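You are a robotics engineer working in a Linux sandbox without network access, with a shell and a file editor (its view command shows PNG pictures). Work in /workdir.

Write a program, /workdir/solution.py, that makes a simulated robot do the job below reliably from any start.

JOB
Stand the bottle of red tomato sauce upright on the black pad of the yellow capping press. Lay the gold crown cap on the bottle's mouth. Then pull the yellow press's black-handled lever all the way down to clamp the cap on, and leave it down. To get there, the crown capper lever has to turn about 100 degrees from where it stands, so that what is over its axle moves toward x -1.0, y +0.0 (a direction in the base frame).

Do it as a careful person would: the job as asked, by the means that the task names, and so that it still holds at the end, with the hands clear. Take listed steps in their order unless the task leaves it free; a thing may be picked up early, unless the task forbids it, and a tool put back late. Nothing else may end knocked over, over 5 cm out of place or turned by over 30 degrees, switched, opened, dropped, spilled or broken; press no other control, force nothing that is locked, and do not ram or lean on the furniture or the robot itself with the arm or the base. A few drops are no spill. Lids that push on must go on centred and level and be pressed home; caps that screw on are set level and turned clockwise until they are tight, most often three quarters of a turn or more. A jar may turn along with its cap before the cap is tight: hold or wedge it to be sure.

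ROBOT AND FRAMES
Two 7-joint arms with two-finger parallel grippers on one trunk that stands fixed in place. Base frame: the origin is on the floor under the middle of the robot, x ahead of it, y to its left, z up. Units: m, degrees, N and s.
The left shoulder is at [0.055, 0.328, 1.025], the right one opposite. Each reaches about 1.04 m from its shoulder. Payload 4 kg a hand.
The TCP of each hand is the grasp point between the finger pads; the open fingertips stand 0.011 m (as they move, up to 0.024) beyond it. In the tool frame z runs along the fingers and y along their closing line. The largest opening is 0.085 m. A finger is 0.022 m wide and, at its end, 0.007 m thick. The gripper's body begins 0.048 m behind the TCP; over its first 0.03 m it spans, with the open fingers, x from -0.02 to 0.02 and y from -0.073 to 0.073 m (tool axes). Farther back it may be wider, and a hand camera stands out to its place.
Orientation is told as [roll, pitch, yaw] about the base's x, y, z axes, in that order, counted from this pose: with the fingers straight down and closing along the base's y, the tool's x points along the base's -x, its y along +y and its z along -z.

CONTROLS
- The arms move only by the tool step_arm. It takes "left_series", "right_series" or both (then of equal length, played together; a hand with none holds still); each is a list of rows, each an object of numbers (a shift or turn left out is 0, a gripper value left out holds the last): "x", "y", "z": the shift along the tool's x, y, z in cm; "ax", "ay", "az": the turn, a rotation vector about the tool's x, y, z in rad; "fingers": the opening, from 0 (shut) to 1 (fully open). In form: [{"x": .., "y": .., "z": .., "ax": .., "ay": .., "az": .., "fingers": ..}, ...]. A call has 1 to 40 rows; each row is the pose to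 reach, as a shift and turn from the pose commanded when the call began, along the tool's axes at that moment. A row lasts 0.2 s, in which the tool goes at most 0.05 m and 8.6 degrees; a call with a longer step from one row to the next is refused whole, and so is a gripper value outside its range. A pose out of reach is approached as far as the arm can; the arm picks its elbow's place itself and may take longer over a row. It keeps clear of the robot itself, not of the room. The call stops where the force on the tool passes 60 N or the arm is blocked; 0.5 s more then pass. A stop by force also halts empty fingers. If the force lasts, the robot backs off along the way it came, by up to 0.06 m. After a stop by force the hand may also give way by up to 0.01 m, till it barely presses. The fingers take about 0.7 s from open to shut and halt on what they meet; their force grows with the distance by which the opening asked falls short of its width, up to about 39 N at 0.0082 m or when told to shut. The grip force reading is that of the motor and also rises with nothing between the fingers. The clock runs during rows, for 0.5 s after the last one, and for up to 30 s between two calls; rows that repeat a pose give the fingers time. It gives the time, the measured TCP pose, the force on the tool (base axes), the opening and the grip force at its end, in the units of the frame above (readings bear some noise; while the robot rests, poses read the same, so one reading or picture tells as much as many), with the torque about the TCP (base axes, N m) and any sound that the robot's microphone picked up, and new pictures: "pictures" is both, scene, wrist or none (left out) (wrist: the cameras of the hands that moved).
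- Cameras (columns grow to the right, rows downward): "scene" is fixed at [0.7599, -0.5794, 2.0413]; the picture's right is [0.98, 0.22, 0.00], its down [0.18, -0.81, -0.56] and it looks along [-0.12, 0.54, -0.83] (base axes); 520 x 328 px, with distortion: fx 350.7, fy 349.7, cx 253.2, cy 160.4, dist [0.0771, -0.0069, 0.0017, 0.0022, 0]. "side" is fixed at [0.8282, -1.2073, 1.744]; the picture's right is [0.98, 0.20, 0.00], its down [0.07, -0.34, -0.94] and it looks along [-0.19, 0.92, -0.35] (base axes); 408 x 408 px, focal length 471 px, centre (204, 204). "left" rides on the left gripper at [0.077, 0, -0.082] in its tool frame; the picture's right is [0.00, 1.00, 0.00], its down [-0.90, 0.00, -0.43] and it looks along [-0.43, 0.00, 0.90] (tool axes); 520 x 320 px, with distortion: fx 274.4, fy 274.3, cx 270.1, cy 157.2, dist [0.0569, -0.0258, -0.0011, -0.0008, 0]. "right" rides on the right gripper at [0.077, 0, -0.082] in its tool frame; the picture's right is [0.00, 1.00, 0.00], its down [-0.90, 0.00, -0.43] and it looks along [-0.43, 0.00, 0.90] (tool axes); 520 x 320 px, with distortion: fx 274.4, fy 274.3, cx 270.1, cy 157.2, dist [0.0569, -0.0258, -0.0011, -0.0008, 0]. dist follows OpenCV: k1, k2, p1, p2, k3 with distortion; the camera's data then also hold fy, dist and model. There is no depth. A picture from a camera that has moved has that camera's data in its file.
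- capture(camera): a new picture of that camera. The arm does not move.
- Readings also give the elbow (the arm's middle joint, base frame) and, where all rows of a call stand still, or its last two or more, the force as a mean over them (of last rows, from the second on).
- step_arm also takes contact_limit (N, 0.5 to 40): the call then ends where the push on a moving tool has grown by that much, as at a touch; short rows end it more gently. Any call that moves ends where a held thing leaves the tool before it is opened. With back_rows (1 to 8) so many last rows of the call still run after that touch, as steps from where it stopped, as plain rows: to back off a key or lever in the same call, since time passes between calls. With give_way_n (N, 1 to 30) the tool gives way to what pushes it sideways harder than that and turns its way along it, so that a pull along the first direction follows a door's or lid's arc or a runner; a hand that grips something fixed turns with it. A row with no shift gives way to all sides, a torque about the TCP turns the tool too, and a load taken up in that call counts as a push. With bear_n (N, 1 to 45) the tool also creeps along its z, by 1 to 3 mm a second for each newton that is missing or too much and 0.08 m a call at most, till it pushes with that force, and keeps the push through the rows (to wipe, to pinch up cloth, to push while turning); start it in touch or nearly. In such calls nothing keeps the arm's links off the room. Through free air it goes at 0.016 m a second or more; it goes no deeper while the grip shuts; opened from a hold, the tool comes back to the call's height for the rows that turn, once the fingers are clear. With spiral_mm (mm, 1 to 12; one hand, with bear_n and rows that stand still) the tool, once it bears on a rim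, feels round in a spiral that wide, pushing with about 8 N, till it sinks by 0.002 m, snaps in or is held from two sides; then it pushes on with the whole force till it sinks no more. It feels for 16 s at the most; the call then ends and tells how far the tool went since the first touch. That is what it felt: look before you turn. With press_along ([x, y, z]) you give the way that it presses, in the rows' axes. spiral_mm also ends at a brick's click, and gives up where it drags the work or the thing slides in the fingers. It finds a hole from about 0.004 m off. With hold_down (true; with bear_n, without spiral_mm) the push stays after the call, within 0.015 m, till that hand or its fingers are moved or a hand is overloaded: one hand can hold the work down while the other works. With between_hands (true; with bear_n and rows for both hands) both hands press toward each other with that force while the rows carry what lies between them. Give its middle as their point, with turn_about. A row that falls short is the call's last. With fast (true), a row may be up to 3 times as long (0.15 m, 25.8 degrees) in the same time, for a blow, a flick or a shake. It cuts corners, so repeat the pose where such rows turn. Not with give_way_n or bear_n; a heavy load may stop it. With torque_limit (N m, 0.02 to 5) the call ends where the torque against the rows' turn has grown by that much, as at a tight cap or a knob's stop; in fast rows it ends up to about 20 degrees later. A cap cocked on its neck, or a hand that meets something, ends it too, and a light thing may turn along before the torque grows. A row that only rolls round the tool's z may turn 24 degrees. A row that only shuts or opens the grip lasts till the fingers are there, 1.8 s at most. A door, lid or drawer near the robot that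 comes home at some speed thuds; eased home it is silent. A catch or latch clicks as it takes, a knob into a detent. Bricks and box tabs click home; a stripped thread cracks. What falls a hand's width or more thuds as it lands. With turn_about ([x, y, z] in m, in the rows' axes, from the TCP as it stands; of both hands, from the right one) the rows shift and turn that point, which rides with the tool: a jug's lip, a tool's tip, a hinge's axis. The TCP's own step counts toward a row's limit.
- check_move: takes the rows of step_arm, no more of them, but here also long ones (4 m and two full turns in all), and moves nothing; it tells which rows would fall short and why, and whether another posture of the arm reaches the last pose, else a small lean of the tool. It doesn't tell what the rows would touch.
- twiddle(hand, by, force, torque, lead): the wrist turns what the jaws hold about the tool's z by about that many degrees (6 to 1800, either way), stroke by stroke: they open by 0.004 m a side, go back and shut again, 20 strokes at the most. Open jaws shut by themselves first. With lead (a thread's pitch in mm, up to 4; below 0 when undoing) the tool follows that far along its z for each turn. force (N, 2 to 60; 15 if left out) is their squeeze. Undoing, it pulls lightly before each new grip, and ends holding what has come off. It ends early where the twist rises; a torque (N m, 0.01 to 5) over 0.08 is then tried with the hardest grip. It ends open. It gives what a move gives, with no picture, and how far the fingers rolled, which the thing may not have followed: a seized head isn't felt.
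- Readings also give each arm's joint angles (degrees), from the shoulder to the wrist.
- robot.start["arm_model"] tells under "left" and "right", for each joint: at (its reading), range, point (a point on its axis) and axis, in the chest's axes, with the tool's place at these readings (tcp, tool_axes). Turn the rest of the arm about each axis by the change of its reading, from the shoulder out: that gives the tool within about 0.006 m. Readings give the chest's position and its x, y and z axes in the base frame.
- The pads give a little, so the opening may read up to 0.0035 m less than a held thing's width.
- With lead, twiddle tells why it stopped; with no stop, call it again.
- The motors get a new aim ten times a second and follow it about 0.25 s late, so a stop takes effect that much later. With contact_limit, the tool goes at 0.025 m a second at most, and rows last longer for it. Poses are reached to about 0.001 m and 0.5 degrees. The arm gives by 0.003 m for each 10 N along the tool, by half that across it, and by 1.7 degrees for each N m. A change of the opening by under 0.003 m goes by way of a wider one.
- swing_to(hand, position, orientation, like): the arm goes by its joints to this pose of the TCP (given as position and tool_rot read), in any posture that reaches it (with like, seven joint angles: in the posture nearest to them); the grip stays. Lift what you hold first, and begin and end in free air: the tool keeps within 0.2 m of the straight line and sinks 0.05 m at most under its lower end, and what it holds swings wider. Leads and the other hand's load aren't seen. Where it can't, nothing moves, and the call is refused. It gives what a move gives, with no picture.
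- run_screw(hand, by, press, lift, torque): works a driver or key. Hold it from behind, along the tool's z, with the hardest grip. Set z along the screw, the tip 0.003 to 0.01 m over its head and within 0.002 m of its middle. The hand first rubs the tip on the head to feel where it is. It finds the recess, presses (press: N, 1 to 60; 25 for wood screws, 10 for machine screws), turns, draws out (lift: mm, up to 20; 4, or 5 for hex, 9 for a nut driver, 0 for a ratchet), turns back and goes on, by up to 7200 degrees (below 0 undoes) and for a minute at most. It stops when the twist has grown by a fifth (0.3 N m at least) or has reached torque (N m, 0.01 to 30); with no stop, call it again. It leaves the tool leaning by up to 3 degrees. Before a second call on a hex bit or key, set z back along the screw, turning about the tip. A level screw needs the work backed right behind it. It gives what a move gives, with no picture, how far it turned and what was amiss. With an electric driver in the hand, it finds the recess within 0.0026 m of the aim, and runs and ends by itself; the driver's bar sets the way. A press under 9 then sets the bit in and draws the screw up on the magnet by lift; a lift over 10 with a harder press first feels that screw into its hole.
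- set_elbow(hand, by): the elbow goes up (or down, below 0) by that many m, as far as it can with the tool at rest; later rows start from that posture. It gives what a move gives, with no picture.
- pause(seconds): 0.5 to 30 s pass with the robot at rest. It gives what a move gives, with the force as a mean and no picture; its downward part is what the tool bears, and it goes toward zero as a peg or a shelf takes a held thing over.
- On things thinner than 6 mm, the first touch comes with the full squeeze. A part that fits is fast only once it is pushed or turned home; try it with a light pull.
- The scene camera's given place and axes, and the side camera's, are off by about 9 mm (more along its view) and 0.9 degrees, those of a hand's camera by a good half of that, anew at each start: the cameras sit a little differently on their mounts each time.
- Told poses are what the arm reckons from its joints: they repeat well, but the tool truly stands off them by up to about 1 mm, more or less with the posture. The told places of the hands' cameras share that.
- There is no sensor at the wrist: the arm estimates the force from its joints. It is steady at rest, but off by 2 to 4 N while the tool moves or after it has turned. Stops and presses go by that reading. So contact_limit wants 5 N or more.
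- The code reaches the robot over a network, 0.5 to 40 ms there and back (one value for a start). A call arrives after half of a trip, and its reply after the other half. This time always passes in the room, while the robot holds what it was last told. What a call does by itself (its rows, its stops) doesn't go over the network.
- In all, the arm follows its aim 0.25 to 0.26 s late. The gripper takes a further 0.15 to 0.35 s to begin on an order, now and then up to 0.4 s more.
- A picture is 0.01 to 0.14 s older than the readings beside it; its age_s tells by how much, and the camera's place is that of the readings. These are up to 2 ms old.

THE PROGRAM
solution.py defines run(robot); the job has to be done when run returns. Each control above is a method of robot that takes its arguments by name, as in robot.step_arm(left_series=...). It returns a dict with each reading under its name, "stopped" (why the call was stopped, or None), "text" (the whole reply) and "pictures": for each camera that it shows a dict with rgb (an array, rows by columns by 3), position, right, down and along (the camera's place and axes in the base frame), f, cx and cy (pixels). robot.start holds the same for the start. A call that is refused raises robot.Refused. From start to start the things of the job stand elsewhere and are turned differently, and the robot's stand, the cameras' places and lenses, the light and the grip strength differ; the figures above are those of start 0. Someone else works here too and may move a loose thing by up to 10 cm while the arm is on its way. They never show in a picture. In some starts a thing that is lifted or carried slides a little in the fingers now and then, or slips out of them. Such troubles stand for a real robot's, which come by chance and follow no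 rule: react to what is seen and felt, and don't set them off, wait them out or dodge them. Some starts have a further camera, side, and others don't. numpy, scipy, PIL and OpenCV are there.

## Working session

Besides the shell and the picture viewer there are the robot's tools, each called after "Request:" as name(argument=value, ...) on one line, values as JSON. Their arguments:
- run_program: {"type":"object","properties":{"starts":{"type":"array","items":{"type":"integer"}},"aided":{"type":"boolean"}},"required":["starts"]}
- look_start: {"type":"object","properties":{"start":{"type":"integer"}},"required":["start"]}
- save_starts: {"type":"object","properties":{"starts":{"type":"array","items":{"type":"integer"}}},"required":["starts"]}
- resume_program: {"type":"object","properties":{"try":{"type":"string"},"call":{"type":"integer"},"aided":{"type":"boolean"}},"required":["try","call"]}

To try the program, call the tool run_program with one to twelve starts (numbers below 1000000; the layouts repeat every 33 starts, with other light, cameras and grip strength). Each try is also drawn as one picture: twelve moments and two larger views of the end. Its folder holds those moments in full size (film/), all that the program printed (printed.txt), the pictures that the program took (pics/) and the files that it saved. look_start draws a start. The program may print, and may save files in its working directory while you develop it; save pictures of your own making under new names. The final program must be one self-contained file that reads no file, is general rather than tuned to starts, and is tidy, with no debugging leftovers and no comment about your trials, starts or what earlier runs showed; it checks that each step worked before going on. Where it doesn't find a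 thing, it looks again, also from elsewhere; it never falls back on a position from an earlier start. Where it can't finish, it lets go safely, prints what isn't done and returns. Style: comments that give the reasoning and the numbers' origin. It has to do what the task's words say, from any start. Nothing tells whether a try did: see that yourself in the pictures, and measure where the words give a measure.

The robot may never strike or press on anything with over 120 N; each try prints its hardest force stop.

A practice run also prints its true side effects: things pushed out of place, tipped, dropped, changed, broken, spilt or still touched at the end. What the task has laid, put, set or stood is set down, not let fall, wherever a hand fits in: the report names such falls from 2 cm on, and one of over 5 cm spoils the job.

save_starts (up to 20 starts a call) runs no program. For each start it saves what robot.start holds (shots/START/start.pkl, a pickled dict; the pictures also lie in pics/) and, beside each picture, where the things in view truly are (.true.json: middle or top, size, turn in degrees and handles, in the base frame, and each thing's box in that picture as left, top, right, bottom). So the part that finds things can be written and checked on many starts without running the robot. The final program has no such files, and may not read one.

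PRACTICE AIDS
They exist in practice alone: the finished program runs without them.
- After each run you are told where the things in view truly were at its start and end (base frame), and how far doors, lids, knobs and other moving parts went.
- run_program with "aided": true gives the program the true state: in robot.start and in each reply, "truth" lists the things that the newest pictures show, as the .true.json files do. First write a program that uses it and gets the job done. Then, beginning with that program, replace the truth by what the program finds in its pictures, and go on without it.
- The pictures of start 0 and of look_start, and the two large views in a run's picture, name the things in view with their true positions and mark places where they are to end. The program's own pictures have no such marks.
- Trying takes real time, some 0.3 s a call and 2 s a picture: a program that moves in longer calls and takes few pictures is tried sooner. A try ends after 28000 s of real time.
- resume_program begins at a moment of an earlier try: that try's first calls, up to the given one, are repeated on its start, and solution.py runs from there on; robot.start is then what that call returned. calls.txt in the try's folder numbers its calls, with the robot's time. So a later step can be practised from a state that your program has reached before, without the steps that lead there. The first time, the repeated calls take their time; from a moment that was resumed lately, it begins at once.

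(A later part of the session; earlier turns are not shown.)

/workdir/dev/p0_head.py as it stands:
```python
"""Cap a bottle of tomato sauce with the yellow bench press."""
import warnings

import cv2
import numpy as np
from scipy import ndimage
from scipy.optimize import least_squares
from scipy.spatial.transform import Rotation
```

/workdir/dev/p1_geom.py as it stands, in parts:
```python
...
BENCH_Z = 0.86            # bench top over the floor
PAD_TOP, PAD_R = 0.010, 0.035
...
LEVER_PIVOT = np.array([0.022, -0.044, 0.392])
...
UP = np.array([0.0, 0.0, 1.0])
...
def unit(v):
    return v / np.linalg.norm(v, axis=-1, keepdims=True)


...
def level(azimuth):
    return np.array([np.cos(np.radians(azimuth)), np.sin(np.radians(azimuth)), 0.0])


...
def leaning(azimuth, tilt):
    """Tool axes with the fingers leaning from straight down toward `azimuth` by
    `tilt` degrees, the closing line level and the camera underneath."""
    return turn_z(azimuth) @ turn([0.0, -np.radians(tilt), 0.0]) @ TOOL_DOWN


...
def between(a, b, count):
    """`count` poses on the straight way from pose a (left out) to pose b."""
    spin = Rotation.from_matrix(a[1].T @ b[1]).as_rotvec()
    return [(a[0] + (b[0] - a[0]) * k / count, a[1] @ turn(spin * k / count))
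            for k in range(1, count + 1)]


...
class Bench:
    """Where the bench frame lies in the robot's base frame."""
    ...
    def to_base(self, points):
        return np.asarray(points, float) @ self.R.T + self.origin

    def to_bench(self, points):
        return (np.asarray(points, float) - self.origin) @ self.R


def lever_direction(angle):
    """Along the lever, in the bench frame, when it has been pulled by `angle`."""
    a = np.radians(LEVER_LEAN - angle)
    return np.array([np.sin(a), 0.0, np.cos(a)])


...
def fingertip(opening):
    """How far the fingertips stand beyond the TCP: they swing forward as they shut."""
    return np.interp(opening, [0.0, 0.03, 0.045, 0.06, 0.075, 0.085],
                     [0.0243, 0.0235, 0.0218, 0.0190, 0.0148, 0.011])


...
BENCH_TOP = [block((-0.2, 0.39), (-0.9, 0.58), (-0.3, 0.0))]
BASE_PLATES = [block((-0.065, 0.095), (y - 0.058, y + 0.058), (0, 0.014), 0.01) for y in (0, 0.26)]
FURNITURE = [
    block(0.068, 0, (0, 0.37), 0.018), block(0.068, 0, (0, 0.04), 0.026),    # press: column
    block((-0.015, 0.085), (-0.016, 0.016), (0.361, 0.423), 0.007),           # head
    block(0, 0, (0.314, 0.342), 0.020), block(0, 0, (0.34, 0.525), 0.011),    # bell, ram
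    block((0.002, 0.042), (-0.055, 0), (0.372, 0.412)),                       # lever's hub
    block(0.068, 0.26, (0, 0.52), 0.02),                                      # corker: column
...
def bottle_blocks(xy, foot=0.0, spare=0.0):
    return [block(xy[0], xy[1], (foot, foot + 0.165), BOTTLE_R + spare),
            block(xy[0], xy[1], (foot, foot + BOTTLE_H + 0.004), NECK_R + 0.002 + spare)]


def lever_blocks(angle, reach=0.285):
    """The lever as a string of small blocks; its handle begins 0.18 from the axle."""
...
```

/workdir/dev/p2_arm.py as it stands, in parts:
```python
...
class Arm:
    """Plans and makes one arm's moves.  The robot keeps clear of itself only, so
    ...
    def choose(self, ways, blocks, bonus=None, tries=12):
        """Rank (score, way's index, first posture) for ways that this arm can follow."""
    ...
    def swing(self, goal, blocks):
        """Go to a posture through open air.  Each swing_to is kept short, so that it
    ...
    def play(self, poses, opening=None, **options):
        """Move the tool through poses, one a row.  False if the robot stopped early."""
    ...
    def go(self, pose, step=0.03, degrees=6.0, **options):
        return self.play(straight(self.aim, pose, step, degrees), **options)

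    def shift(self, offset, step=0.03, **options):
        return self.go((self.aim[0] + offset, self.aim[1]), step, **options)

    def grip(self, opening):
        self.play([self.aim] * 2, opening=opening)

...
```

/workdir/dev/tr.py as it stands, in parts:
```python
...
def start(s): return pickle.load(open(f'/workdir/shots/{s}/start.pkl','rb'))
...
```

View /workdir/v/m1.png

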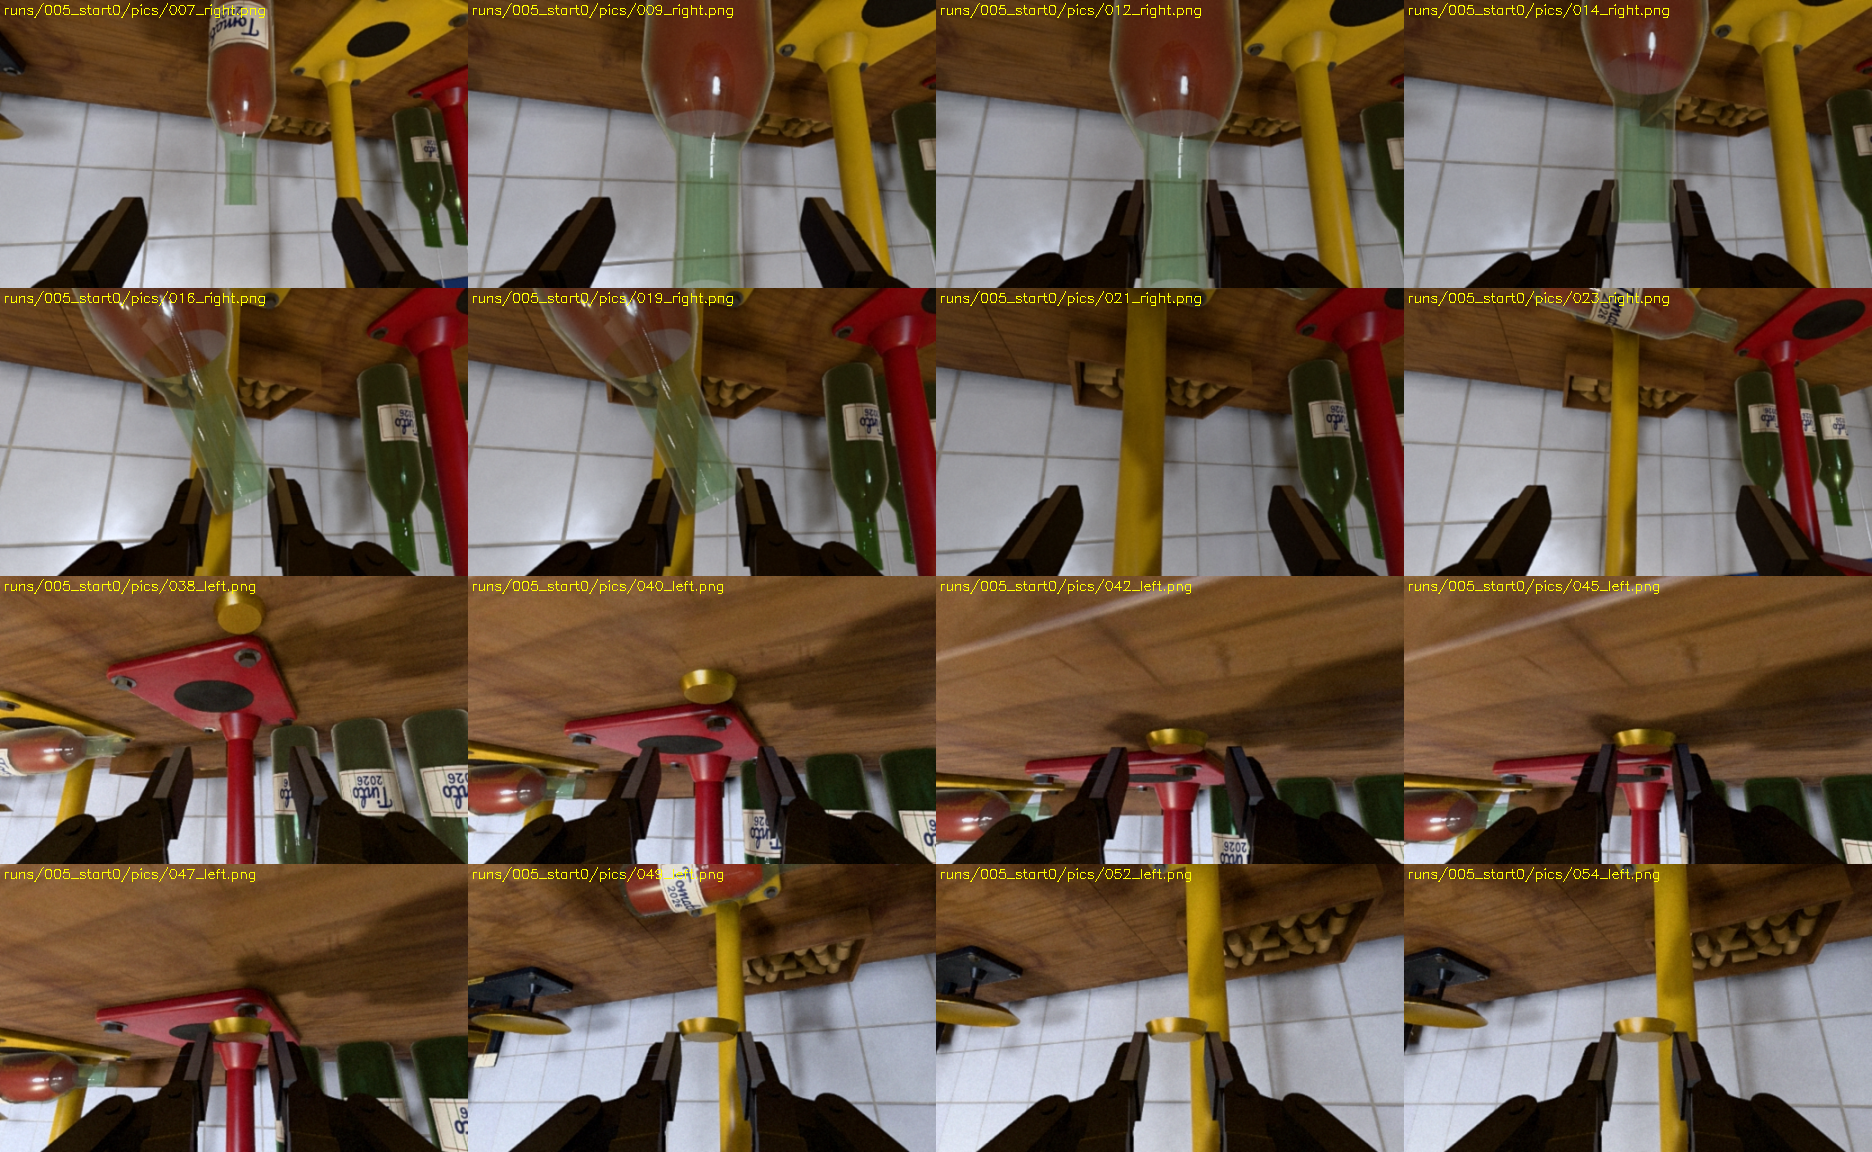

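```bash
cd /workdir/dev; cat > exh.py <<'E'
import pickle,time
np.set_printoptions(precision=4,suppress=True,linewidth=160)
def dbg(*a): print(*a)
class Room: pass
def setup(robot):
    global T,room,B,L,R_,bot,cap,fixed,pics,rob
    rob=robot
    T={t['name']:t for t in robot.start['truth']}
    pad=T['capper bottle stand']
    room=Room();room.bench=B=Bench(pad['top'][0],pad['top'][1],pad['yaw']+90)
    L=Arm(robot,'left',room);R_=Arm(robot,'right',room);L.other=R_;R_.other=L
    bot=np.array(T['sauce bottle']['centre']);bot[2]=BENCH_Z
    cap=np.array(T['crown cap']['centre']);cap[2]=BENCH_Z
    fixed=BENCH_TOP+BASE_PLATES+FURNITURE
    pics=[]
def tru(r,n): return [t for t in r['truth'] if t['name']==n][0]
def snap(a,tag,names=('sauce bottle',)):
    s=rob.pause(seconds=0.5)
    r=rob.capture(camera=a.name);pics.append((tag,a.name,a.pose,a.width,r['pictures'][a.name],r.get('truth')))
    print(tag,a.pose[0],s[a.name+'_grip_width'],s[a.name+'_finger_force'],s[a.name+'_contact_force'],[(t.get('centre'),t.get('tilt',t.get('now'))) for t in r['truth'] if t['name'] in names])
    pickle.dump(pics,open('pics.pkl','wb'));return r
def best(ways,blocks,arms=None):
    t=time.time();o=[(c[0],a,c[1],c[2]) for a in (arms or (L,R_)) for c in a.choose(ways,blocks)[:1]];o.sort(key=lambda c:-c[0]);print('plan',round(time.time()-t,2),[(round(float(c[0]),2),c[1].name,int(c[2])) for c in o]);return o[0][1:]
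E
cat > ex4.py <<'E'
def run(robot):
    global bot
    setup(robot)
    for z,tilt in ((0.195,60),(0.11,75),(0.195,60)):
        blocks=fixed+lever_blocks(0)+bottle_blocks(B.to_bench(bot))
        ways=[];opts=[]
        for az in (-20,0,20,40):
            R=leaning(B.yaw+az,tilt);g=(bot+UP*z,R);pre=(g[0]-0.1*level(B.yaw+az)+0.03*UP,R)
            ways.append([pre]+between(pre,g,3));opts.append((g,pre))
        a,i,q=best(ways,blocks);g,pre=opts[i]
        a.swing(q,blocks);a.go(pre);r=snap(a,'pre')
        nb=np.array(tru(r,'sauce bottle')['centre']);nb[2]=BENCH_Z;d=nb-bot;bot=nb;g=(g[0]+d,g[1]);pre=(pre[0]+d,pre[1]);a.go(pre)
        a.go(g);snap(a,'at')
        a.grip(0);snap(a,'gripped')
        for k in range(3):
            a.shift(UP*0.005,0.005);r=snap(a,'lifted')
        a.shift(-UP*(tru(r,'sauce bottle')['centre'][2]-0.97),0.005);snap(a,'down')
        a.grip(0.085);a.go(pre);r=snap(a,'back');bot=np.array(tru(r,'sauce bottle')['centre']);bot[2]=BENCH_Z
E
cat p0_head.py p1_geom.py p2_arm.py exh.py ex4.py > ../solution.py
```

```text
(no output)
```

Request:
run_program(starts=[0,5,18], aided=true)

```text
start 0: the program ran to its end; ended at 77 s after 84 calls; force stops 0; side effects: none; picture: runs/006_start0/film.png
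truly, at the start (base frame, m): sauce bottle middle [0.773, -0.282, 0.97], turned -47.0 degrees; capper bottle stand top [0.786, -0.09, 0.87], turned -90.0 degrees; crown cap middle [0.693, 0.232, 0.863], turned 123.0 degrees; first sauce bottle mouth top [0.773, -0.282, 1.08], turned -47.0 degrees; crown capper lever middle [0.84, -0.134, 1.407], turned to 0.0 degrees (shut 0.0, open 105.0); preserve jar middle [0.321, 0.766, 1.17], turned 2.0 degrees
truly, at the end (base frame, m): sauce bottle middle [0.773, -0.281, 0.97], turned -47.0 degrees; capper bottle stand top [0.786, -0.09, 0.87], turned -90.0 degrees; crown cap middle [0.693, 0.232, 0.863], turned 123.0 degrees; first sauce bottle mouth top [0.773, -0.281, 1.08], turned -47.0 degrees; crown capper lever middle [0.84, -0.134, 1.407], turned to 0.0 degrees (shut 0.0, open 105.0); crown capper ram middle [0.786, -0.09, 1.243], slid to 0.0 (shut 0.0, open 0.088); bottling bench cap drawer middle [0.761, -0.25, 0.752], slid to 0.0 (shut 0.0, open 0.234); cork middle [1.009, -0.115, 0.88], turned -30.0 degrees; preserve jar middle [0.321, 0.766, 1.17], turned 2.0 degrees
truly, parts that move: crown capper lever turns from 0 (shut) to 105 (open) degrees: 0 at the start, 0 to 0 on the way, 0 at the end; crown capper ram slides from 0 (shut) to 88 (open) mm: 0 at the start, 0 to 0 on the way, 0 at the end; bottling bench cap drawer slides from 0 (shut) to 234 (open) mm: 0 at the start, 0 to 0 on the way, 0 at the end; left balance pan slides from 0 (shut) to 20 (open) mm: 0 at the start, 0 to 0 on the way, 0 at the end
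plan 0.09 [(0.84, 'right', 0), (0.02, 'left', 0)]
swing [ 3.5626  1.2122  1.0982  0.2513  2.7695 -1.7355 -0.9578] None
pre [ 0.6793 -0.2481  1.0854] 0.0851 0.0 [0.9, 0.1, 1.0] [([0.773, -0.282, 0.97], 0)]
at [ 0.7731 -0.2821  1.0552] 0.0851 0.1 [0.5, 1.5, 1.6] [([0.773, -0.282, 0.97], 0)]
gripped [ 0.7729 -0.282   1.0553] 0.0259 38.5 [-0.1, 1.0, 2.0] [([0.773, -0.282, 0.97], 0)]
lifted [ 0.7735 -0.2813  1.0575] 0.0259 38.1 [-0.1, 0.3, -5.5] [([0.773, -0.282, 0.974], 0)]
lifted [ 0.7729 -0.2811  1.0641] 0.0259 38.7 [-0.4, 0.4, -5.2] [([0.773, -0.281, 0.98], 0)]
lifted [ 0.773  -0.2818  1.0701] 0.0259 39.0 [-1.0, -0.6, -5.6] [([0.773, -0.282, 0.984], 0)]
down [ 0.7727 -0.2818  1.0561] 0.0259 38.7 [-0.4, 0.5, -4.3] [([0.773, -0.282, 0.971], 0)]
back [ 0.6797 -0.2488  1.0853] 0.0851 0.0 [2.4, 0.9, 2.3] [([0.773, -0.282, 0.97], 0)]
plan 0.03 [(0.82, 'right', 0)]
swing [-0.0618  0.3859 -0.6258  0.2049 -1.7942 -0.2387  2.0588] None
pre [ 0.6789 -0.248   0.9998] 0.0851 0.0 [2.2, 0.4, 1.8] [([0.773, -0.282, 0.97], 0)]
at [ 0.7736 -0.2821  0.9694] 0.0851 0.0 [-0.4, 1.8, 2.5] [([0.773, -0.282, 0.97], 0)]
gripped [ 0.7734 -0.2818  0.9698] 0.0614 38.3 [-0.9, 1.7, 2.0] [([0.773, -0.282, 0.97], 0)]
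lifted [ 0.7739 -0.2818  0.973 ] 0.0614 38.5 [0.1, 1.7, -3.9] [([0.773, -0.282, 0.974], 0)]
lifted [ 0.7734 -0.2824  0.9799] 0.0614 39.0 [0.1, 1.6, -3.3] [([0.773, -0.282, 0.98], 0)]
lifted [ 0.7732 -0.2827  0.9851] 0.0614 38.4 [2.0, 1.6, -3.2] [([0.773, -0.283, 0.985], 0)]
down [ 0.7737 -0.2819  0.9699] 0.0614 38.5 [2.5, 0.5, -2.4] [([0.773, -0.282, 0.97], 0)]
back [ 0.6788 -0.248   0.9994] 0.0848 0.1 [2.7, 0.3, 0.8] [([0.773, -0.282, 0.97], 0)]
plan 0.03 [(0.91, 'right', 1)]
pre [ 0.6735 -0.2819  1.0853] 0.0848 0.0 [0.2, 0.7, 1.7] [([0.773, -0.282, 0.97], 0)]
at [ 0.773  -0.2821  1.0546] 0.0848 0.0 [1.1, -0.9, 0.9] [([0.773, -0.282, 0.97], 0)]
gripped [ 0.7731 -0.2821  1.0547] 0.0262 39.1 [1.0, -1.6, 1.4] [([0.773, -0.282, 0.97], 0)]
lifted [ 0.7734 -0.2819  1.0571] 0.0262 38.5 [0.5, -0.2, -4.8] [([0.773, -0.282, 0.974], 0)]
lifted [ 0.7734 -0.2823  1.0646] 0.0262 38.6 [0.2, -1.1, -4.4] [([0.773, -0.282, 0.98], 0)]
lifted [ 0.7735 -0.2812  1.07  ] 0.0262 38.8 [0.7, 0.1, -3.7] [([0.773, -0.281, 0.985], 0)]
down [ 0.7732 -0.2816  1.0547] 0.0262 39.4 [-0.2, 1.3, -3.5] [([0.773, -0.281, 0.97], 0)]
back [ 0.6731 -0.2811  1.0849] 0.0851 0.1 [1.5, -0.3, 0.7] [([0.773, -0.281, 0.97], 0)]

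start 5: the program ran to its end; ended at 72 s after 84 calls; force stops 0; side effects: none; picture: runs/006_start5/film.png
truly, at the start (base frame, m): sauce bottle middle [0.761, -0.257, 0.97], turned 28.0 degrees; capper bottle stand top [0.786, 0.11, 0.87], turned -90.0 degrees; crown cap middle [0.893, 0.221, 0.863], turned -53.0 degrees; first sauce bottle mouth top [0.761, -0.257, 1.08], turned 28.0 degrees; crown capper lever middle [0.84, 0.066, 1.407], turned to 0.0 degrees (shut 0.0, open 105.0); brass weight middle [0.736, -0.35, 0.891], turned -90.0 degrees; brass weight middle [0.736, -0.42, 0.883], turned -90.0 degrees
truly, at the end (base frame, m): sauce bottle middle [0.761, -0.258, 0.97], turned 28.0 degrees; capper bottle stand top [0.786, 0.11, 0.87], turned -90.0 degrees; crown cap middle [0.893, 0.221, 0.863], turned -53.0 degrees; first sauce bottle mouth top [0.761, -0.258, 1.08], turned 28.0 degrees; crown capper lever middle [0.84, 0.066, 1.407], turned to 0.0 degrees (shut 0.0, open 105.0); brass weight middle [0.736, -0.35, 0.891], turned -90.0 degrees; brass weight middle [0.736, -0.42, 0.883], turned -90.0 degrees; brass weight middle [0.736, -0.475, 0.878], turned -90.0 degrees; left balance pan middle [0.986, -0.415, 0.966], slid to 0.0 (shut 0.0, open 0.02); bottling bench cap drawer middle [0.761, -0.05, 0.752], slid to 0.0 (shut 0.0, open 0.234); crown capper ram middle [0.786, 0.11, 1.243], slid to 0.0 (shut 0.0, open 0.088)
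truly, parts that move: crown capper lever turns from 0 (shut) to 105 (open) degrees: 0 at the start, 0 to 0 on the way, 0 at the end; left balance pan slides from 0 (shut) to 20 (open) mm: 0 at the start, 0 to 0 on the way, 0 at the end; bottling bench cap drawer slides from 0 (shut) to 234 (open) mm: 0 at the start, 0 to 0 on the way, 0 at the end; crown capper ram slides from 0 (shut) to 88 (open) mm: 0 at the start, 0 to 0 on the way, 0 at the end; bottling bench label drawer slides from 0 (shut) to 234 (open) mm: 0 at the start, 0 to 0 on the way, 0 at the end; balance beam turns from 0 (shut) to 8 (open) degrees: 0 at the start, 0 to 0 on the way, 0 at the end
plan 0.05 [(0.82, 'right', 0), (0.58, 'left', 0)]
swing [ 3.1615  1.3191  0.3832  0.0509  3.0415 -1.6716 -1.1501] None
pre [ 0.6668 -0.2228  1.0854] 0.0853 0.1 [1.8, -1.0, 2.1] [([0.761, -0.257, 0.97], 0)]
at [ 0.7614 -0.257   1.0545] 0.0853 0.1 [0.9, -1.6, 0.4] [([0.761, -0.257, 0.97], 0)]
gripped [ 0.7608 -0.2564  1.0548] 0.0263 27.8 [1.1, -1.5, 1.0] [([0.761, -0.257, 0.97], 0)]
lifted [ 0.7609 -0.257   1.0571] 0.0263 28.5 [1.2, -1.6, -7.2] [([0.762, -0.258, 0.974], 0)]
lifted [ 0.7612 -0.2576  1.0648] 0.0263 28.1 [0.9, -0.6, -5.8] [([0.761, -0.258, 0.98], 0)]
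lifted [ 0.7609 -0.2571  1.0699] 0.0263 27.9 [1.6, -0.1, -5.8] [([0.761, -0.258, 0.985], 0)]
down [ 0.7611 -0.257   1.0547] 0.0263 27.4 [-0.6, -1.8, -3.7] [([0.761, -0.258, 0.97], 0)]
back [ 0.6668 -0.2223  1.0852] 0.0853 0.1 [1.3, -1.3, 0.9] [([0.761, -0.257, 0.97], 0)]
plan 0.03 [(0.84, 'right', 0)]
pre [ 0.667  -0.2226  1.0001] 0.0853 0.1 [2.7, -1.0, 0.7] [([0.761, -0.257, 0.97], 0)]
at [ 0.7617 -0.2572  0.9697] 0.0853 0.0 [0.3, -1.7, 1.4] [([0.761, -0.257, 0.97], 0)]
gripped [ 0.7611 -0.2568  0.9705] 0.0605 27.7 [2.6, 0.8, 0.2] [([0.761, -0.258, 0.97], 0)]
lifted [ 0.7613 -0.2576  0.9721] 0.0605 27.5 [1.9, -2.2, -6.5] [([0.761, -0.258, 0.973], 0)]
lifted [ 0.7609 -0.2569  0.9799] 0.0605 27.8 [2.5, -0.6, -6.2] [([0.761, -0.258, 0.979], 0)]
lifted [ 0.7607 -0.2566  0.9849] 0.0605 27.7 [2.2, -2.6, -6.7] [([0.761, -0.258, 0.984], 0)]
down [ 0.7611 -0.257   0.9704] 0.0605 27.6 [0.9, -3.5, -4.8] [([0.761, -0.258, 0.97], 0)]
back [ 0.6669 -0.2232  1.0004] 0.0853 0.0 [0.6, -2.6, 0.0] [([0.761, -0.258, 0.97], 0)]
plan 0.03 [(0.91, 'right', 1)]
swing [ 0.3956  1.5363 -1.5431  0.2    -0.0748 -2.0966  1.1862] None
pre [ 0.6611 -0.2579  1.0848] 0.0853 0.0 [2.0, -1.1, 1.0] [([0.761, -0.258, 0.97], 0)]
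at [ 0.7611 -0.2583  1.0548] 0.0853 0.0 [0.2, -2.6, 0.9] [([0.761, -0.258, 0.97], 0)]
gripped [ 0.7606 -0.2576  1.0549] 0.0259 27.9 [0.7, -1.5, 0.6] [([0.761, -0.258, 0.97], 0)]
lifted [ 0.7607 -0.2575  1.0572] 0.0259 27.7 [1.2, -3.1, -6.8] [([0.761, -0.258, 0.974], 0)]
lifted [ 0.7608 -0.2588  1.0651] 0.0259 27.6 [2.4, -2.8, -5.0] [([0.761, -0.259, 0.98], 0)]
lifted [ 0.7615 -0.2581  1.0696] 0.0259 27.3 [3.0, -2.8, -5.6] [([0.761, -0.259, 0.984], 0)]
down [ 0.7612 -0.2585  1.0553] 0.0259 27.8 [0.5, -3.2, -5.5] [([0.761, -0.259, 0.971], 0)]
back [ 0.6606 -0.2582  1.0847] 0.085 0.1 [3.0, -1.3, -0.3] [([0.761, -0.258, 0.97], 0)]

start 18: the program ran to its end; ended at 70 s after 82 calls; force stops 0; side effects: none; picture: runs/006_start18/film.png
truly, at the start (base frame, m): sauce bottle middle [0.65, -0.222, 0.97], turned 127.0 degrees; capper bottle stand top [0.736, -0.04, 0.87], turned -90.0 degrees; crown cap middle [0.701, 0.133, 0.863], turned 15.0 degrees; first sauce bottle mouth top [0.65, -0.222, 1.08], turned 127.0 degrees; crown capper lever middle [0.79, -0.084, 1.407], turned to 0.0 degrees (shut 0.0, open 105.0); brass weight middle [0.686, -0.5, 0.891], turned -90.0 degrees
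truly, at the end (base frame, m): sauce bottle middle [0.65, -0.221, 0.97], turned 127.0 degrees; capper bottle stand top [0.736, -0.04, 0.87], turned -90.0 degrees; crown cap middle [0.701, 0.133, 0.863], turned 15.0 degrees; first sauce bottle mouth top [0.65, -0.221, 1.08], turned 127.0 degrees; crown capper lever middle [0.79, -0.084, 1.407], turned to 0.0 degrees (shut 0.0, open 105.0); brass weight middle [0.686, -0.5, 0.891], turned -90.0 degrees; crown capper ram middle [0.736, -0.04, 1.243], slid to 0.0 (shut 0.0, open 0.088); bottling bench cap drawer middle [0.711, -0.2, 0.752], slid to 0.0 (shut 0.0, open 0.234); brass weight middle [0.686, -0.57, 0.883], turned -90.0 degrees; brass weight middle [0.686, -0.625, 0.878], turned -90.0 degrees
truly, parts that move: crown capper lever turns from 0 (shut) to 105 (open) degrees: 0 at the start, 0 to 0 on the way, 0 at the end; crown capper ram slides from 0 (shut) to 88 (open) mm: 0 at the start, 0 to 0 on the way, 0 at the end; bottling bench cap drawer slides from 0 (shut) to 234 (open) mm: 0 at the start, 0 to 0 on the way, 0 at the end
plan 0.04 [(0.8, 'right', 3), (-0.21, 'left', 0)]
swing [ 2.2719 -2.1539  4.6416 -0.074  -3.4231  0.6589  3.1654] None
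swing [ 0.0437 -1.1079  0.9831  0.052  -5.3461 -0.1822  4.8307] None
pre [ 0.5733 -0.2862  1.0848] 0.0851 0.1 [-2.2, -1.7, -1.7] [([0.65, -0.222, 0.97], 0)]
at [ 0.6502 -0.2215  1.0547] 0.0851 0.0 [-4.0, -0.8, -0.6] [([0.65, -0.222, 0.97], 0)]
gripped [ 0.6502 -0.2219  1.0549] 0.0262 28.6 [-3.6, -1.3, 0.3] [([0.65, -0.222, 0.97], 0)]
lifted [ 0.6503 -0.2217  1.0581] 0.0262 28.8 [-3.3, -1.0, -6.8] [([0.65, -0.222, 0.974], 0)]
lifted [ 0.6491 -0.2221  1.0645] 0.0262 29.1 [-3.4, -0.9, -7.7] [([0.649, -0.222, 0.98], 0)]
lifted [ 0.6503 -0.2224  1.0695] 0.0262 28.4 [-3.3, -0.6, -7.4] [([0.65, -0.222, 0.985], 0)]
down [ 0.6497 -0.2216  1.055 ] 0.0262 28.4 [-2.4, -2.5, -4.4] [([0.649, -0.222, 0.97], 0)]
back [ 0.5732 -0.2865  1.0846] 0.0851 0.0 [-1.7, -2.0, -1.4] [([0.649, -0.222, 0.97], 0)]
plan 0.03 [(0.8, 'right', 3)]
swing [ 0.0909 -0.9055  0.7586 -0.0258  4.6089 -0.1915 -5.1795] None
pre [ 0.5727 -0.2864  1.0002] 0.0851 0.0 [-2.4, -1.8, -1.3] [([0.649, -0.222, 0.97], 0)]
at [ 0.6489 -0.2226  0.9701] 0.0851 0.1 [-3.6, -1.5, -0.1] [([0.649, -0.222, 0.97], 0)]
gripped [ 0.6486 -0.2223  0.9701] 0.0614 28.3 [-3.9, -1.9, -0.1] [([0.649, -0.222, 0.97], 0)]
lifted [ 0.6496 -0.2224  0.9736] 0.0614 28.5 [-4.0, -2.5, -7.0] [([0.65, -0.221, 0.974], 0)]
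lifted [ 0.6491 -0.222   0.9797] 0.0614 29.1 [-3.8, -2.8, -6.3] [([0.65, -0.221, 0.979], 0)]
lifted [ 0.6486 -0.2215  0.985 ] 0.0614 29.0 [-3.5, -2.6, -5.6] [([0.649, -0.221, 0.985], 0)]
down [ 0.6495 -0.2218  0.9702] 0.0614 28.8 [-4.1, -2.8, -5.9] [([0.65, -0.221, 0.97], 0)]
back [ 0.5723 -0.2864  0.9999] 0.0848 0.1 [-3.8, -1.0, -0.3] [([0.65, -0.221, 0.97], 0)]
plan 0.04 [(0.91, 'right', 3)]
pre [ 0.5734 -0.2853  1.0851] 0.0848 0.1 [-2.7, -2.5, -1.3] [([0.65, -0.221, 0.97], 0)]
at [ 0.65   -0.2205  1.0552] 0.0848 0.0 [-4.6, -1.7, 0.3] [([0.65, -0.221, 0.97], 0)]
gripped [ 0.6499 -0.2214  1.0556] 0.0262 28.7 [-3.6, -2.4, 0.6] [([0.65, -0.221, 0.97], 0)]
lifted [ 0.6495 -0.2209  1.0573] 0.0262 28.7 [-3.1, -0.2, 2.3] [([0.65, -0.221, 0.97], 0)]
lifted [ 0.6497 -0.2212  1.062 ] 0.0262 28.8 [-4.3, -1.4, -5.4] [([0.65, -0.221, 0.973], 0)]
lifted [ 0.6499 -0.2217  1.0698] 0.0262 28.2 [-3.7, -1.9, -6.8] [([0.65, -0.221, 0.979], 0)]
down [ 0.6498 -0.2208  1.0609] 0.0262 28.0 [-3.1, -2.4, -6.2] [([0.65, -0.221, 0.971], 0)]
back [ 0.5732 -0.2849  1.0843] 0.0848 0.0 [-2.6, -0.9, -0.9] [([0.65, -0.221, 0.97], 0)]
```

```bash
cd /workdir; for d in $(ls -d runs/* | tail -3); do echo $d; grep -v '^swing' $d/printed.txt; done
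```

```text
runs/006_start0
plan 0.09 [(0.84, 'right', 0), (0.02, 'left', 0)]
pre [ 0.6793 -0.2481  1.0854] 0.0851 0.0 [0.9, 0.1, 1.0] [([0.773, -0.282, 0.97], 0)]
at [ 0.7731 -0.2821  1.0552] 0.0851 0.1 [0.5, 1.5, 1.6] [([0.773, -0.282, 0.97], 0)]
gripped [ 0.7729 -0.282   1.0553] 0.0259 38.5 [-0.1, 1.0, 2.0] [([0.773, -0.282, 0.97], 0)]
lifted [ 0.7735 -0.2813  1.0575] 0.0259 38.1 [-0.1, 0.3, -5.5] [([0.773, -0.282, 0.974], 0)]
lifted [ 0.7729 -0.2811  1.0641] 0.0259 38.7 [-0.4, 0.4, -5.2] [([0.773, -0.281, 0.98], 0)]
lifted [ 0.773  -0.2818  1.0701] 0.0259 39.0 [-1.0, -0.6, -5.6] [([0.773, -0.282, 0.984], 0)]
down [ 0.7727 -0.2818  1.0561] 0.0259 38.7 [-0.4, 0.5, -4.3] [([0.773, -0.282, 0.971], 0)]
back [ 0.6797 -0.2488  1.0853] 0.0851 0.0 [2.4, 0.9, 2.3] [([0.773, -0.282, 0.97], 0)]
plan 0.03 [(0.82, 'right', 0)]
pre [ 0.6789 -0.248   0.9998] 0.0851 0.0 [2.2, 0.4, 1.8] [([0.773, -0.282, 0.97], 0)]
at [ 0.7736 -0.2821  0.9694] 0.0851 0.0 [-0.4, 1.8, 2.5] [([0.773, -0.282, 0.97], 0)]
gripped [ 0.7734 -0.2818  0.9698] 0.0614 38.3 [-0.9, 1.7, 2.0] [([0.773, -0.282, 0.97], 0)]
lifted [ 0.7739 -0.2818  0.973 ] 0.0614 38.5 [0.1, 1.7, -3.9] [([0.773, -0.282, 0.974], 0)]
lifted [ 0.7734 -0.2824  0.9799] 0.0614 39.0 [0.1, 1.6, -3.3] [([0.773, -0.282, 0.98], 0)]
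lifted [ 0.7732 -0.2827  0.9851] 0.0614 38.4 [2.0, 1.6, -3.2] [([0.773, -0.283, 0.985], 0)]
down [ 0.7737 -0.2819  0.9699] 0.0614 38.5 [2.5, 0.5, -2.4] [([0.773, -0.282, 0.97], 0)]
back [ 0.6788 -0.248   0.9994] 0.0848 0.1 [2.7, 0.3, 0.8] [([0.773, -0.282, 0.97], 0)]
plan 0.03 [(0.91, 'right', 1)]
pre [ 0.6735 -0.2819  1.0853] 0.0848 0.0 [0.2, 0.7, 1.7] [([0.773, -0.282, 0.97], 0)]
at [ 0.773  -0.2821  1.0546] 0.0848 0.0 [1.1, -0.9, 0.9] [([0.773, -0.282, 0.97], 0)]
gripped [ 0.7731 -0.2821  1.0547] 0.0262 39.1 [1.0, -1.6, 1.4] [([0.773, -0.282, 0.97], 0)]
lifted [ 0.7734 -0.2819  1.0571] 0.0262 38.5 [0.5, -0.2, -4.8] [([0.773, -0.282, 0.974], 0)]
lifted [ 0.7734 -0.2823  1.0646] 0.0262 38.6 [0.2, -1.1, -4.4] [([0.773, -0.282, 0.98], 0)]
lifted [ 0.7735 -0.2812  1.07  ] 0.0262 38.8 [0.7, 0.1, -3.7] [([0.773, -0.281, 0.985], 0)]
down [ 0.7732 -0.2816  1.0547] 0.0262 39.4 [-0.2, 1.3, -3.5] [([0.773, -0.281, 0.97], 0)]
back [ 0.6731 -0.2811  1.0849] 0.0851 0.1 [1.5, -0.3, 0.7] [([0.773, -0.281, 0.97], 0)]
runs/006_start18
plan 0.04 [(0.8, 'right', 3), (-0.21, 'left', 0)]
pre [ 0.5733 -0.2862  1.0848] 0.0851 0.1 [-2.2, -1.7, -1.7] [([0.65, -0.222, 0.97], 0)]
at [ 0.6502 -0.2215  1.0547] 0.0851 0.0 [-4.0, -0.8, -0.6] [([0.65, -0.222, 0.97], 0)]
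gripped [ 0.6502 -0.2219  1.0549] 0.0262 28.6 [-3.6, -1.3, 0.3] [([0.65, -0.222, 0.97], 0)]
lifted [ 0.6503 -0.2217  1.0581] 0.0262 28.8 [-3.3, -1.0, -6.8] [([0.65, -0.222, 0.974], 0)]
lifted [ 0.6491 -0.2221  1.0645] 0.0262 29.1 [-3.4, -0.9, -7.7] [([0.649, -0.222, 0.98], 0)]
lifted [ 0.6503 -0.2224  1.0695] 0.0262 28.4 [-3.3, -0.6, -7.4] [([0.65, -0.222, 0.985], 0)]
down [ 0.6497 -0.2216  1.055 ] 0.0262 28.4 [-2.4, -2.5, -4.4] [([0.649, -0.222, 0.97], 0)]
back [ 0.5732 -0.2865  1.0846] 0.0851 0.0 [-1.7, -2.0, -1.4] [([0.649, -0.222, 0.97], 0)]
plan 0.03 [(0.8, 'right', 3)]
pre [ 0.5727 -0.2864  1.0002] 0.0851 0.0 [-2.4, -1.8, -1.3] [([0.649, -0.222, 0.97], 0)]
at [ 0.6489 -0.2226  0.9701] 0.0851 0.1 [-3.6, -1.5, -0.1] [([0.649, -0.222, 0.97], 0)]
gripped [ 0.6486 -0.2223  0.9701] 0.0614 28.3 [-3.9, -1.9, -0.1] [([0.649, -0.222, 0.97], 0)]
lifted [ 0.6496 -0.2224  0.9736] 0.0614 28.5 [-4.0, -2.5, -7.0] [([0.65, -0.221, 0.974], 0)]
lifted [ 0.6491 -0.222   0.9797] 0.0614 29.1 [-3.8, -2.8, -6.3] [([0.65, -0.221, 0.979], 0)]
lifted [ 0.6486 -0.2215  0.985 ] 0.0614 29.0 [-3.5, -2.6, -5.6] [([0.649, -0.221, 0.985], 0)]
down [ 0.6495 -0.2218  0.9702] 0.0614 28.8 [-4.1, -2.8, -5.9] [([0.65, -0.221, 0.97], 0)]
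back [ 0.5723 -0.2864  0.9999] 0.0848 0.1 [-3.8, -1.0, -0.3] [([0.65, -0.221, 0.97], 0)]
plan 0.04 [(0.91, 'right', 3)]
pre [ 0.5734 -0.2853  1.0851] 0.0848 0.1 [-2.7, -2.5, -1.3] [([0.65, -0.221, 0.97], 0)]
at [ 0.65   -0.2205  1.0552] 0.0848 0.0 [-4.6, -1.7, 0.3] [([0.65, -0.221, 0.97], 0)]
gripped [ 0.6499 -0.2214  1.0556] 0.0262 28.7 [-3.6, -2.4, 0.6] [([0.65, -0.221, 0.97], 0)]
lifted [ 0.6495 -0.2209  1.0573] 0.0262 28.7 [-3.1, -0.2, 2.3] [([0.65, -0.221, 0.97], 0)]
lifted [ 0.6497 -0.2212  1.062 ] 0.0262 28.8 [-4.3, -1.4, -5.4] [([0.65, -0.221, 0.973], 0)]
lifted [ 0.6499 -0.2217  1.0698] 0.0262 28.2 [-3.7, -1.9, -6.8] [([0.65, -0.221, 0.979], 0)]
down [ 0.6498 -0.2208  1.0609] 0.0262 28.0 [-3.1, -2.4, -6.2] [([0.65, -0.221, 0.971], 0)]
back [ 0.5732 -0.2849  1.0843] 0.0848 0.0 [-2.6, -0.9, -0.9] [([0.65, -0.221, 0.97], 0)]
runs/006_start5
plan 0.05 [(0.82, 'right', 0), (0.58, 'left', 0)]
pre [ 0.6668 -0.2228  1.0854] 0.0853 0.1 [1.8, -1.0, 2.1] [([0.761, -0.257, 0.97], 0)]
at [ 0.7614 -0.257   1.0545] 0.0853 0.1 [0.9, -1.6, 0.4] [([0.761, -0.257, 0.97], 0)]
gripped [ 0.7608 -0.2564  1.0548] 0.0263 27.8 [1.1, -1.5, 1.0] [([0.761, -0.257, 0.97], 0)]
lifted [ 0.7609 -0.257   1.0571] 0.0263 28.5 [1.2, -1.6, -7.2] [([0.762, -0.258, 0.974], 0)]
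lifted [ 0.7612 -0.2576  1.0648] 0.0263 28.1 [0.9, -0.6, -5.8] [([0.761, -0.258, 0.98], 0)]
lifted [ 0.7609 -0.2571  1.0699] 0.0263 27.9 [1.6, -0.1, -5.8] [([0.761, -0.258, 0.985], 0)]
down [ 0.7611 -0.257   1.0547] 0.0263 27.4 [-0.6, -1.8, -3.7] [([0.761, -0.258, 0.97], 0)]
back [ 0.6668 -0.2223  1.0852] 0.0853 0.1 [1.3, -1.3, 0.9] [([0.761, -0.257, 0.97], 0)]
plan 0.03 [(0.84, 'right', 0)]
pre [ 0.667  -0.2226  1.0001] 0.0853 0.1 [2.7, -1.0, 0.7] [([0.761, -0.257, 0.97], 0)]
at [ 0.7617 -0.2572  0.9697] 0.0853 0.0 [0.3, -1.7, 1.4] [([0.761, -0.257, 0.97], 0)]
gripped [ 0.7611 -0.2568  0.9705] 0.0605 27.7 [2.6, 0.8, 0.2] [([0.761, -0.258, 0.97], 0)]
lifted [ 0.7613 -0.2576  0.9721] 0.0605 27.5 [1.9, -2.2, -6.5] [([0.761, -0.258, 0.973], 0)]
lifted [ 0.7609 -0.2569  0.9799] 0.0605 27.8 [2.5, -0.6, -6.2] [([0.761, -0.258, 0.979], 0)]
lifted [ 0.7607 -0.2566  0.9849] 0.0605 27.7 [2.2, -2.6, -6.7] [([0.761, -0.258, 0.984], 0)]
down [ 0.7611 -0.257   0.9704] 0.0605 27.6 [0.9, -3.5, -4.8] [([0.761, -0.258, 0.97], 0)]
back [ 0.6669 -0.2232  1.0004] 0.0853 0.0 [0.6, -2.6, 0.0] [([0.761, -0.258, 0.97], 0)]
plan 0.03 [(0.91, 'right', 1)]
pre [ 0.6611 -0.2579  1.0848] 0.0853 0.0 [2.0, -1.1, 1.0] [([0.761, -0.258, 0.97], 0)]
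at [ 0.7611 -0.2583  1.0548] 0.0853 0.0 [0.2, -2.6, 0.9] [([0.761, -0.258, 0.97], 0)]
gripped [ 0.7606 -0.2576  1.0549] 0.0259 27.9 [0.7, -1.5, 0.6] [([0.761, -0.258, 0.97], 0)]
lifted [ 0.7607 -0.2575  1.0572] 0.0259 27.7 [1.2, -3.1, -6.8] [([0.761, -0.258, 0.974], 0)]
lifted [ 0.7608 -0.2588  1.0651] 0.0259 27.6 [2.4, -2.8, -5.0] [([0.761, -0.259, 0.98], 0)]
lifted [ 0.7615 -0.2581  1.0696] 0.0259 27.3 [3.0, -2.8, -5.6] [([0.761, -0.259, 0.984], 0)]
down [ 0.7612 -0.2585  1.0553] 0.0259 27.8 [0.5, -3.2, -5.5] [([0.761, -0.259, 0.971], 0)]
back [ 0.6606 -0.2582  1.0847] 0.085 0.1 [3.0, -1.3, -0.3] [([0.761, -0.258, 0.97], 0)]
```

```bash
cd /workdir/dev; cat > ex5.py <<'E'
def run(robot):
    global bot
    setup(robot)
    blocks=fixed+lever_blocks(0)+bottle_blocks(B.to_bench(bot))
    ways=[];opts=[]
    for az in (-20,0,20):
      for tilt in (70,):
        R=leaning(B.yaw+az,tilt);g=(bot+UP*0.1,R);pl=(B.origin+UP*0.13,R);pre=(g[0]-0.1*level(B.yaw+az)+0.03*UP,R)
        ways.append([pre]+between(pre,g,3)+between(g,pl,8));opts.append((g,pl,pre))
    a,i,q=best(ways,blocks);g,pl,pre=opts[i]
    a.swing(q,blocks);a.go(pre);snap(a,'pre');a.go(g);snap(a,'at')
    a.grip(0);a.shift(UP*0.03,0.01);r=snap(a,'lifted')
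    a.shift(UP*(1.0-tru(r,'sauce bottle')['centre'][2]));snap(a,'lifted')
    a.go((np.r_[pl[0][:2],a.aim[0][2]],pl[1]),0.01,contact_limit=7);snap(a,'over')
    a.shift(-UP*0.03,0.003,contact_limit=6);snap(a,'down')
    a.grip(0.085);snap(a,'open');a.shift(pre[0]-g[0]);snap(a,'back')
    blocks=fixed+lever_blocks(0)+bottle_blocks((0,0),PAD_TOP)
    a.swing(a.home,blocks)
    ways=[];opts=[];N=('sauce bottle','crown cap')
    corner=np.array([0.011,0,fingertip(0.031)])
    for az in (-20,0,20):
        R=leaning(B.yaw+az,45);g=(cap+UP*0.0005-R@corner,R);pl=(B.origin+UP*0.24-R@corner,R);pre=(g[0]+0.08*UP,R);v=(pl[0]-0.08*level(B.yaw+az),R)
        ways.append([pre]+between(pre,g,3)+between(g,v,10)+between(v,pl,3));opts.append((g,pl,pre,v))
    a,i,q=best(ways,blocks);g,pl,pre,v=opts[i]
    a.swing(q,blocks);a.go(pre,opening=0.05);a.go((g[0]+UP*0.03,g[1]));a.go(g,0.005,contact_limit=6);snap(a,'cat',N)
    a.grip(0);a.shift(UP*0.03,0.01);a.go(v);snap(a,'cv',N);a.go(pl,0.01);r=snap(a,'cover',N)
    d=np.array(tru(r,'sauce bottle')['centre'])-tru(r,'crown cap')['centre'];d[2]=0;a.shift(d);r=snap(a,'cover',N)
    a.shift(-UP*0.008,0.002)
    for k in range(8):
        ok=a.shift(-UP*0.0015,0.002);snap(a,'cdown',N)
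        if a.force[2]>5: break
    a.grip(0.05);snap(a,'copen',N);a.shift(UP*0.01);a.go(v);snap(a,'cback',N)
    a.swing(a.home,blocks)
    # lever
    N=('crown cap','crown capper lever','sauce bottle')
    ways=[]
    def lp(ang,az,tilt,r=0.24):
        d=B.R@lever_direction(ang);z=leaning(B.yaw+az,tilt)[:,2];y=unit(np.cross(d,z))
        if y@B.R[:,1]<0:y=-y
        return B.to_base(LEVER_PIVOT+r*lever_direction(ang)),np.array([np.cross(y,z),y,z]).T
    opts=[(0,t0,t1) for t0 in (80,90,100) for t1 in (60,75)]
    for az,t0,t1 in opts:
        P=[lp(an,az,t0+(t1-t0)*an/105) for an in np.arange(0,106,7.5)];ways.append([(P[0][0]-0.08*P[0][1][:,2],P[0][1])]+P)
    a,i,q=best(ways,fixed);az,t0,t1=opts[i];print(opts[i])
    a.swing(q,blocks);a.go(ways[i][0],opening=0.07);snap(a,'lpre',N);a.go(ways[i][1]);a.grip(0);snap(a,'lgrip',N)
    last=0
    for an in (20,40,'o',60,80,'o',85,90,92.5,95,97.5,100,102.5,105):
        if an=='o':
            a.grip(0.05);snap(a,'lopen',N);a.grip(0);continue
        ok=a.play([lp(x,az,t0+(t1-t0)*x/105) for x in np.arange(last+2.5,an+0.1,2.5)]);last=an;snap(a,'l%s'%an,N)
        if not ok: break
    a.grip(0.07);snap(a,'lopen',N);a.shift(-0.08*a.aim[1][:,2]);rob.pause(seconds=5);snap(a,'lback',N)
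E
cat p0_head.py p1_geom.py p2_arm.py exh.py ex5.py > ../solution.py
```

```text
(no output)
```

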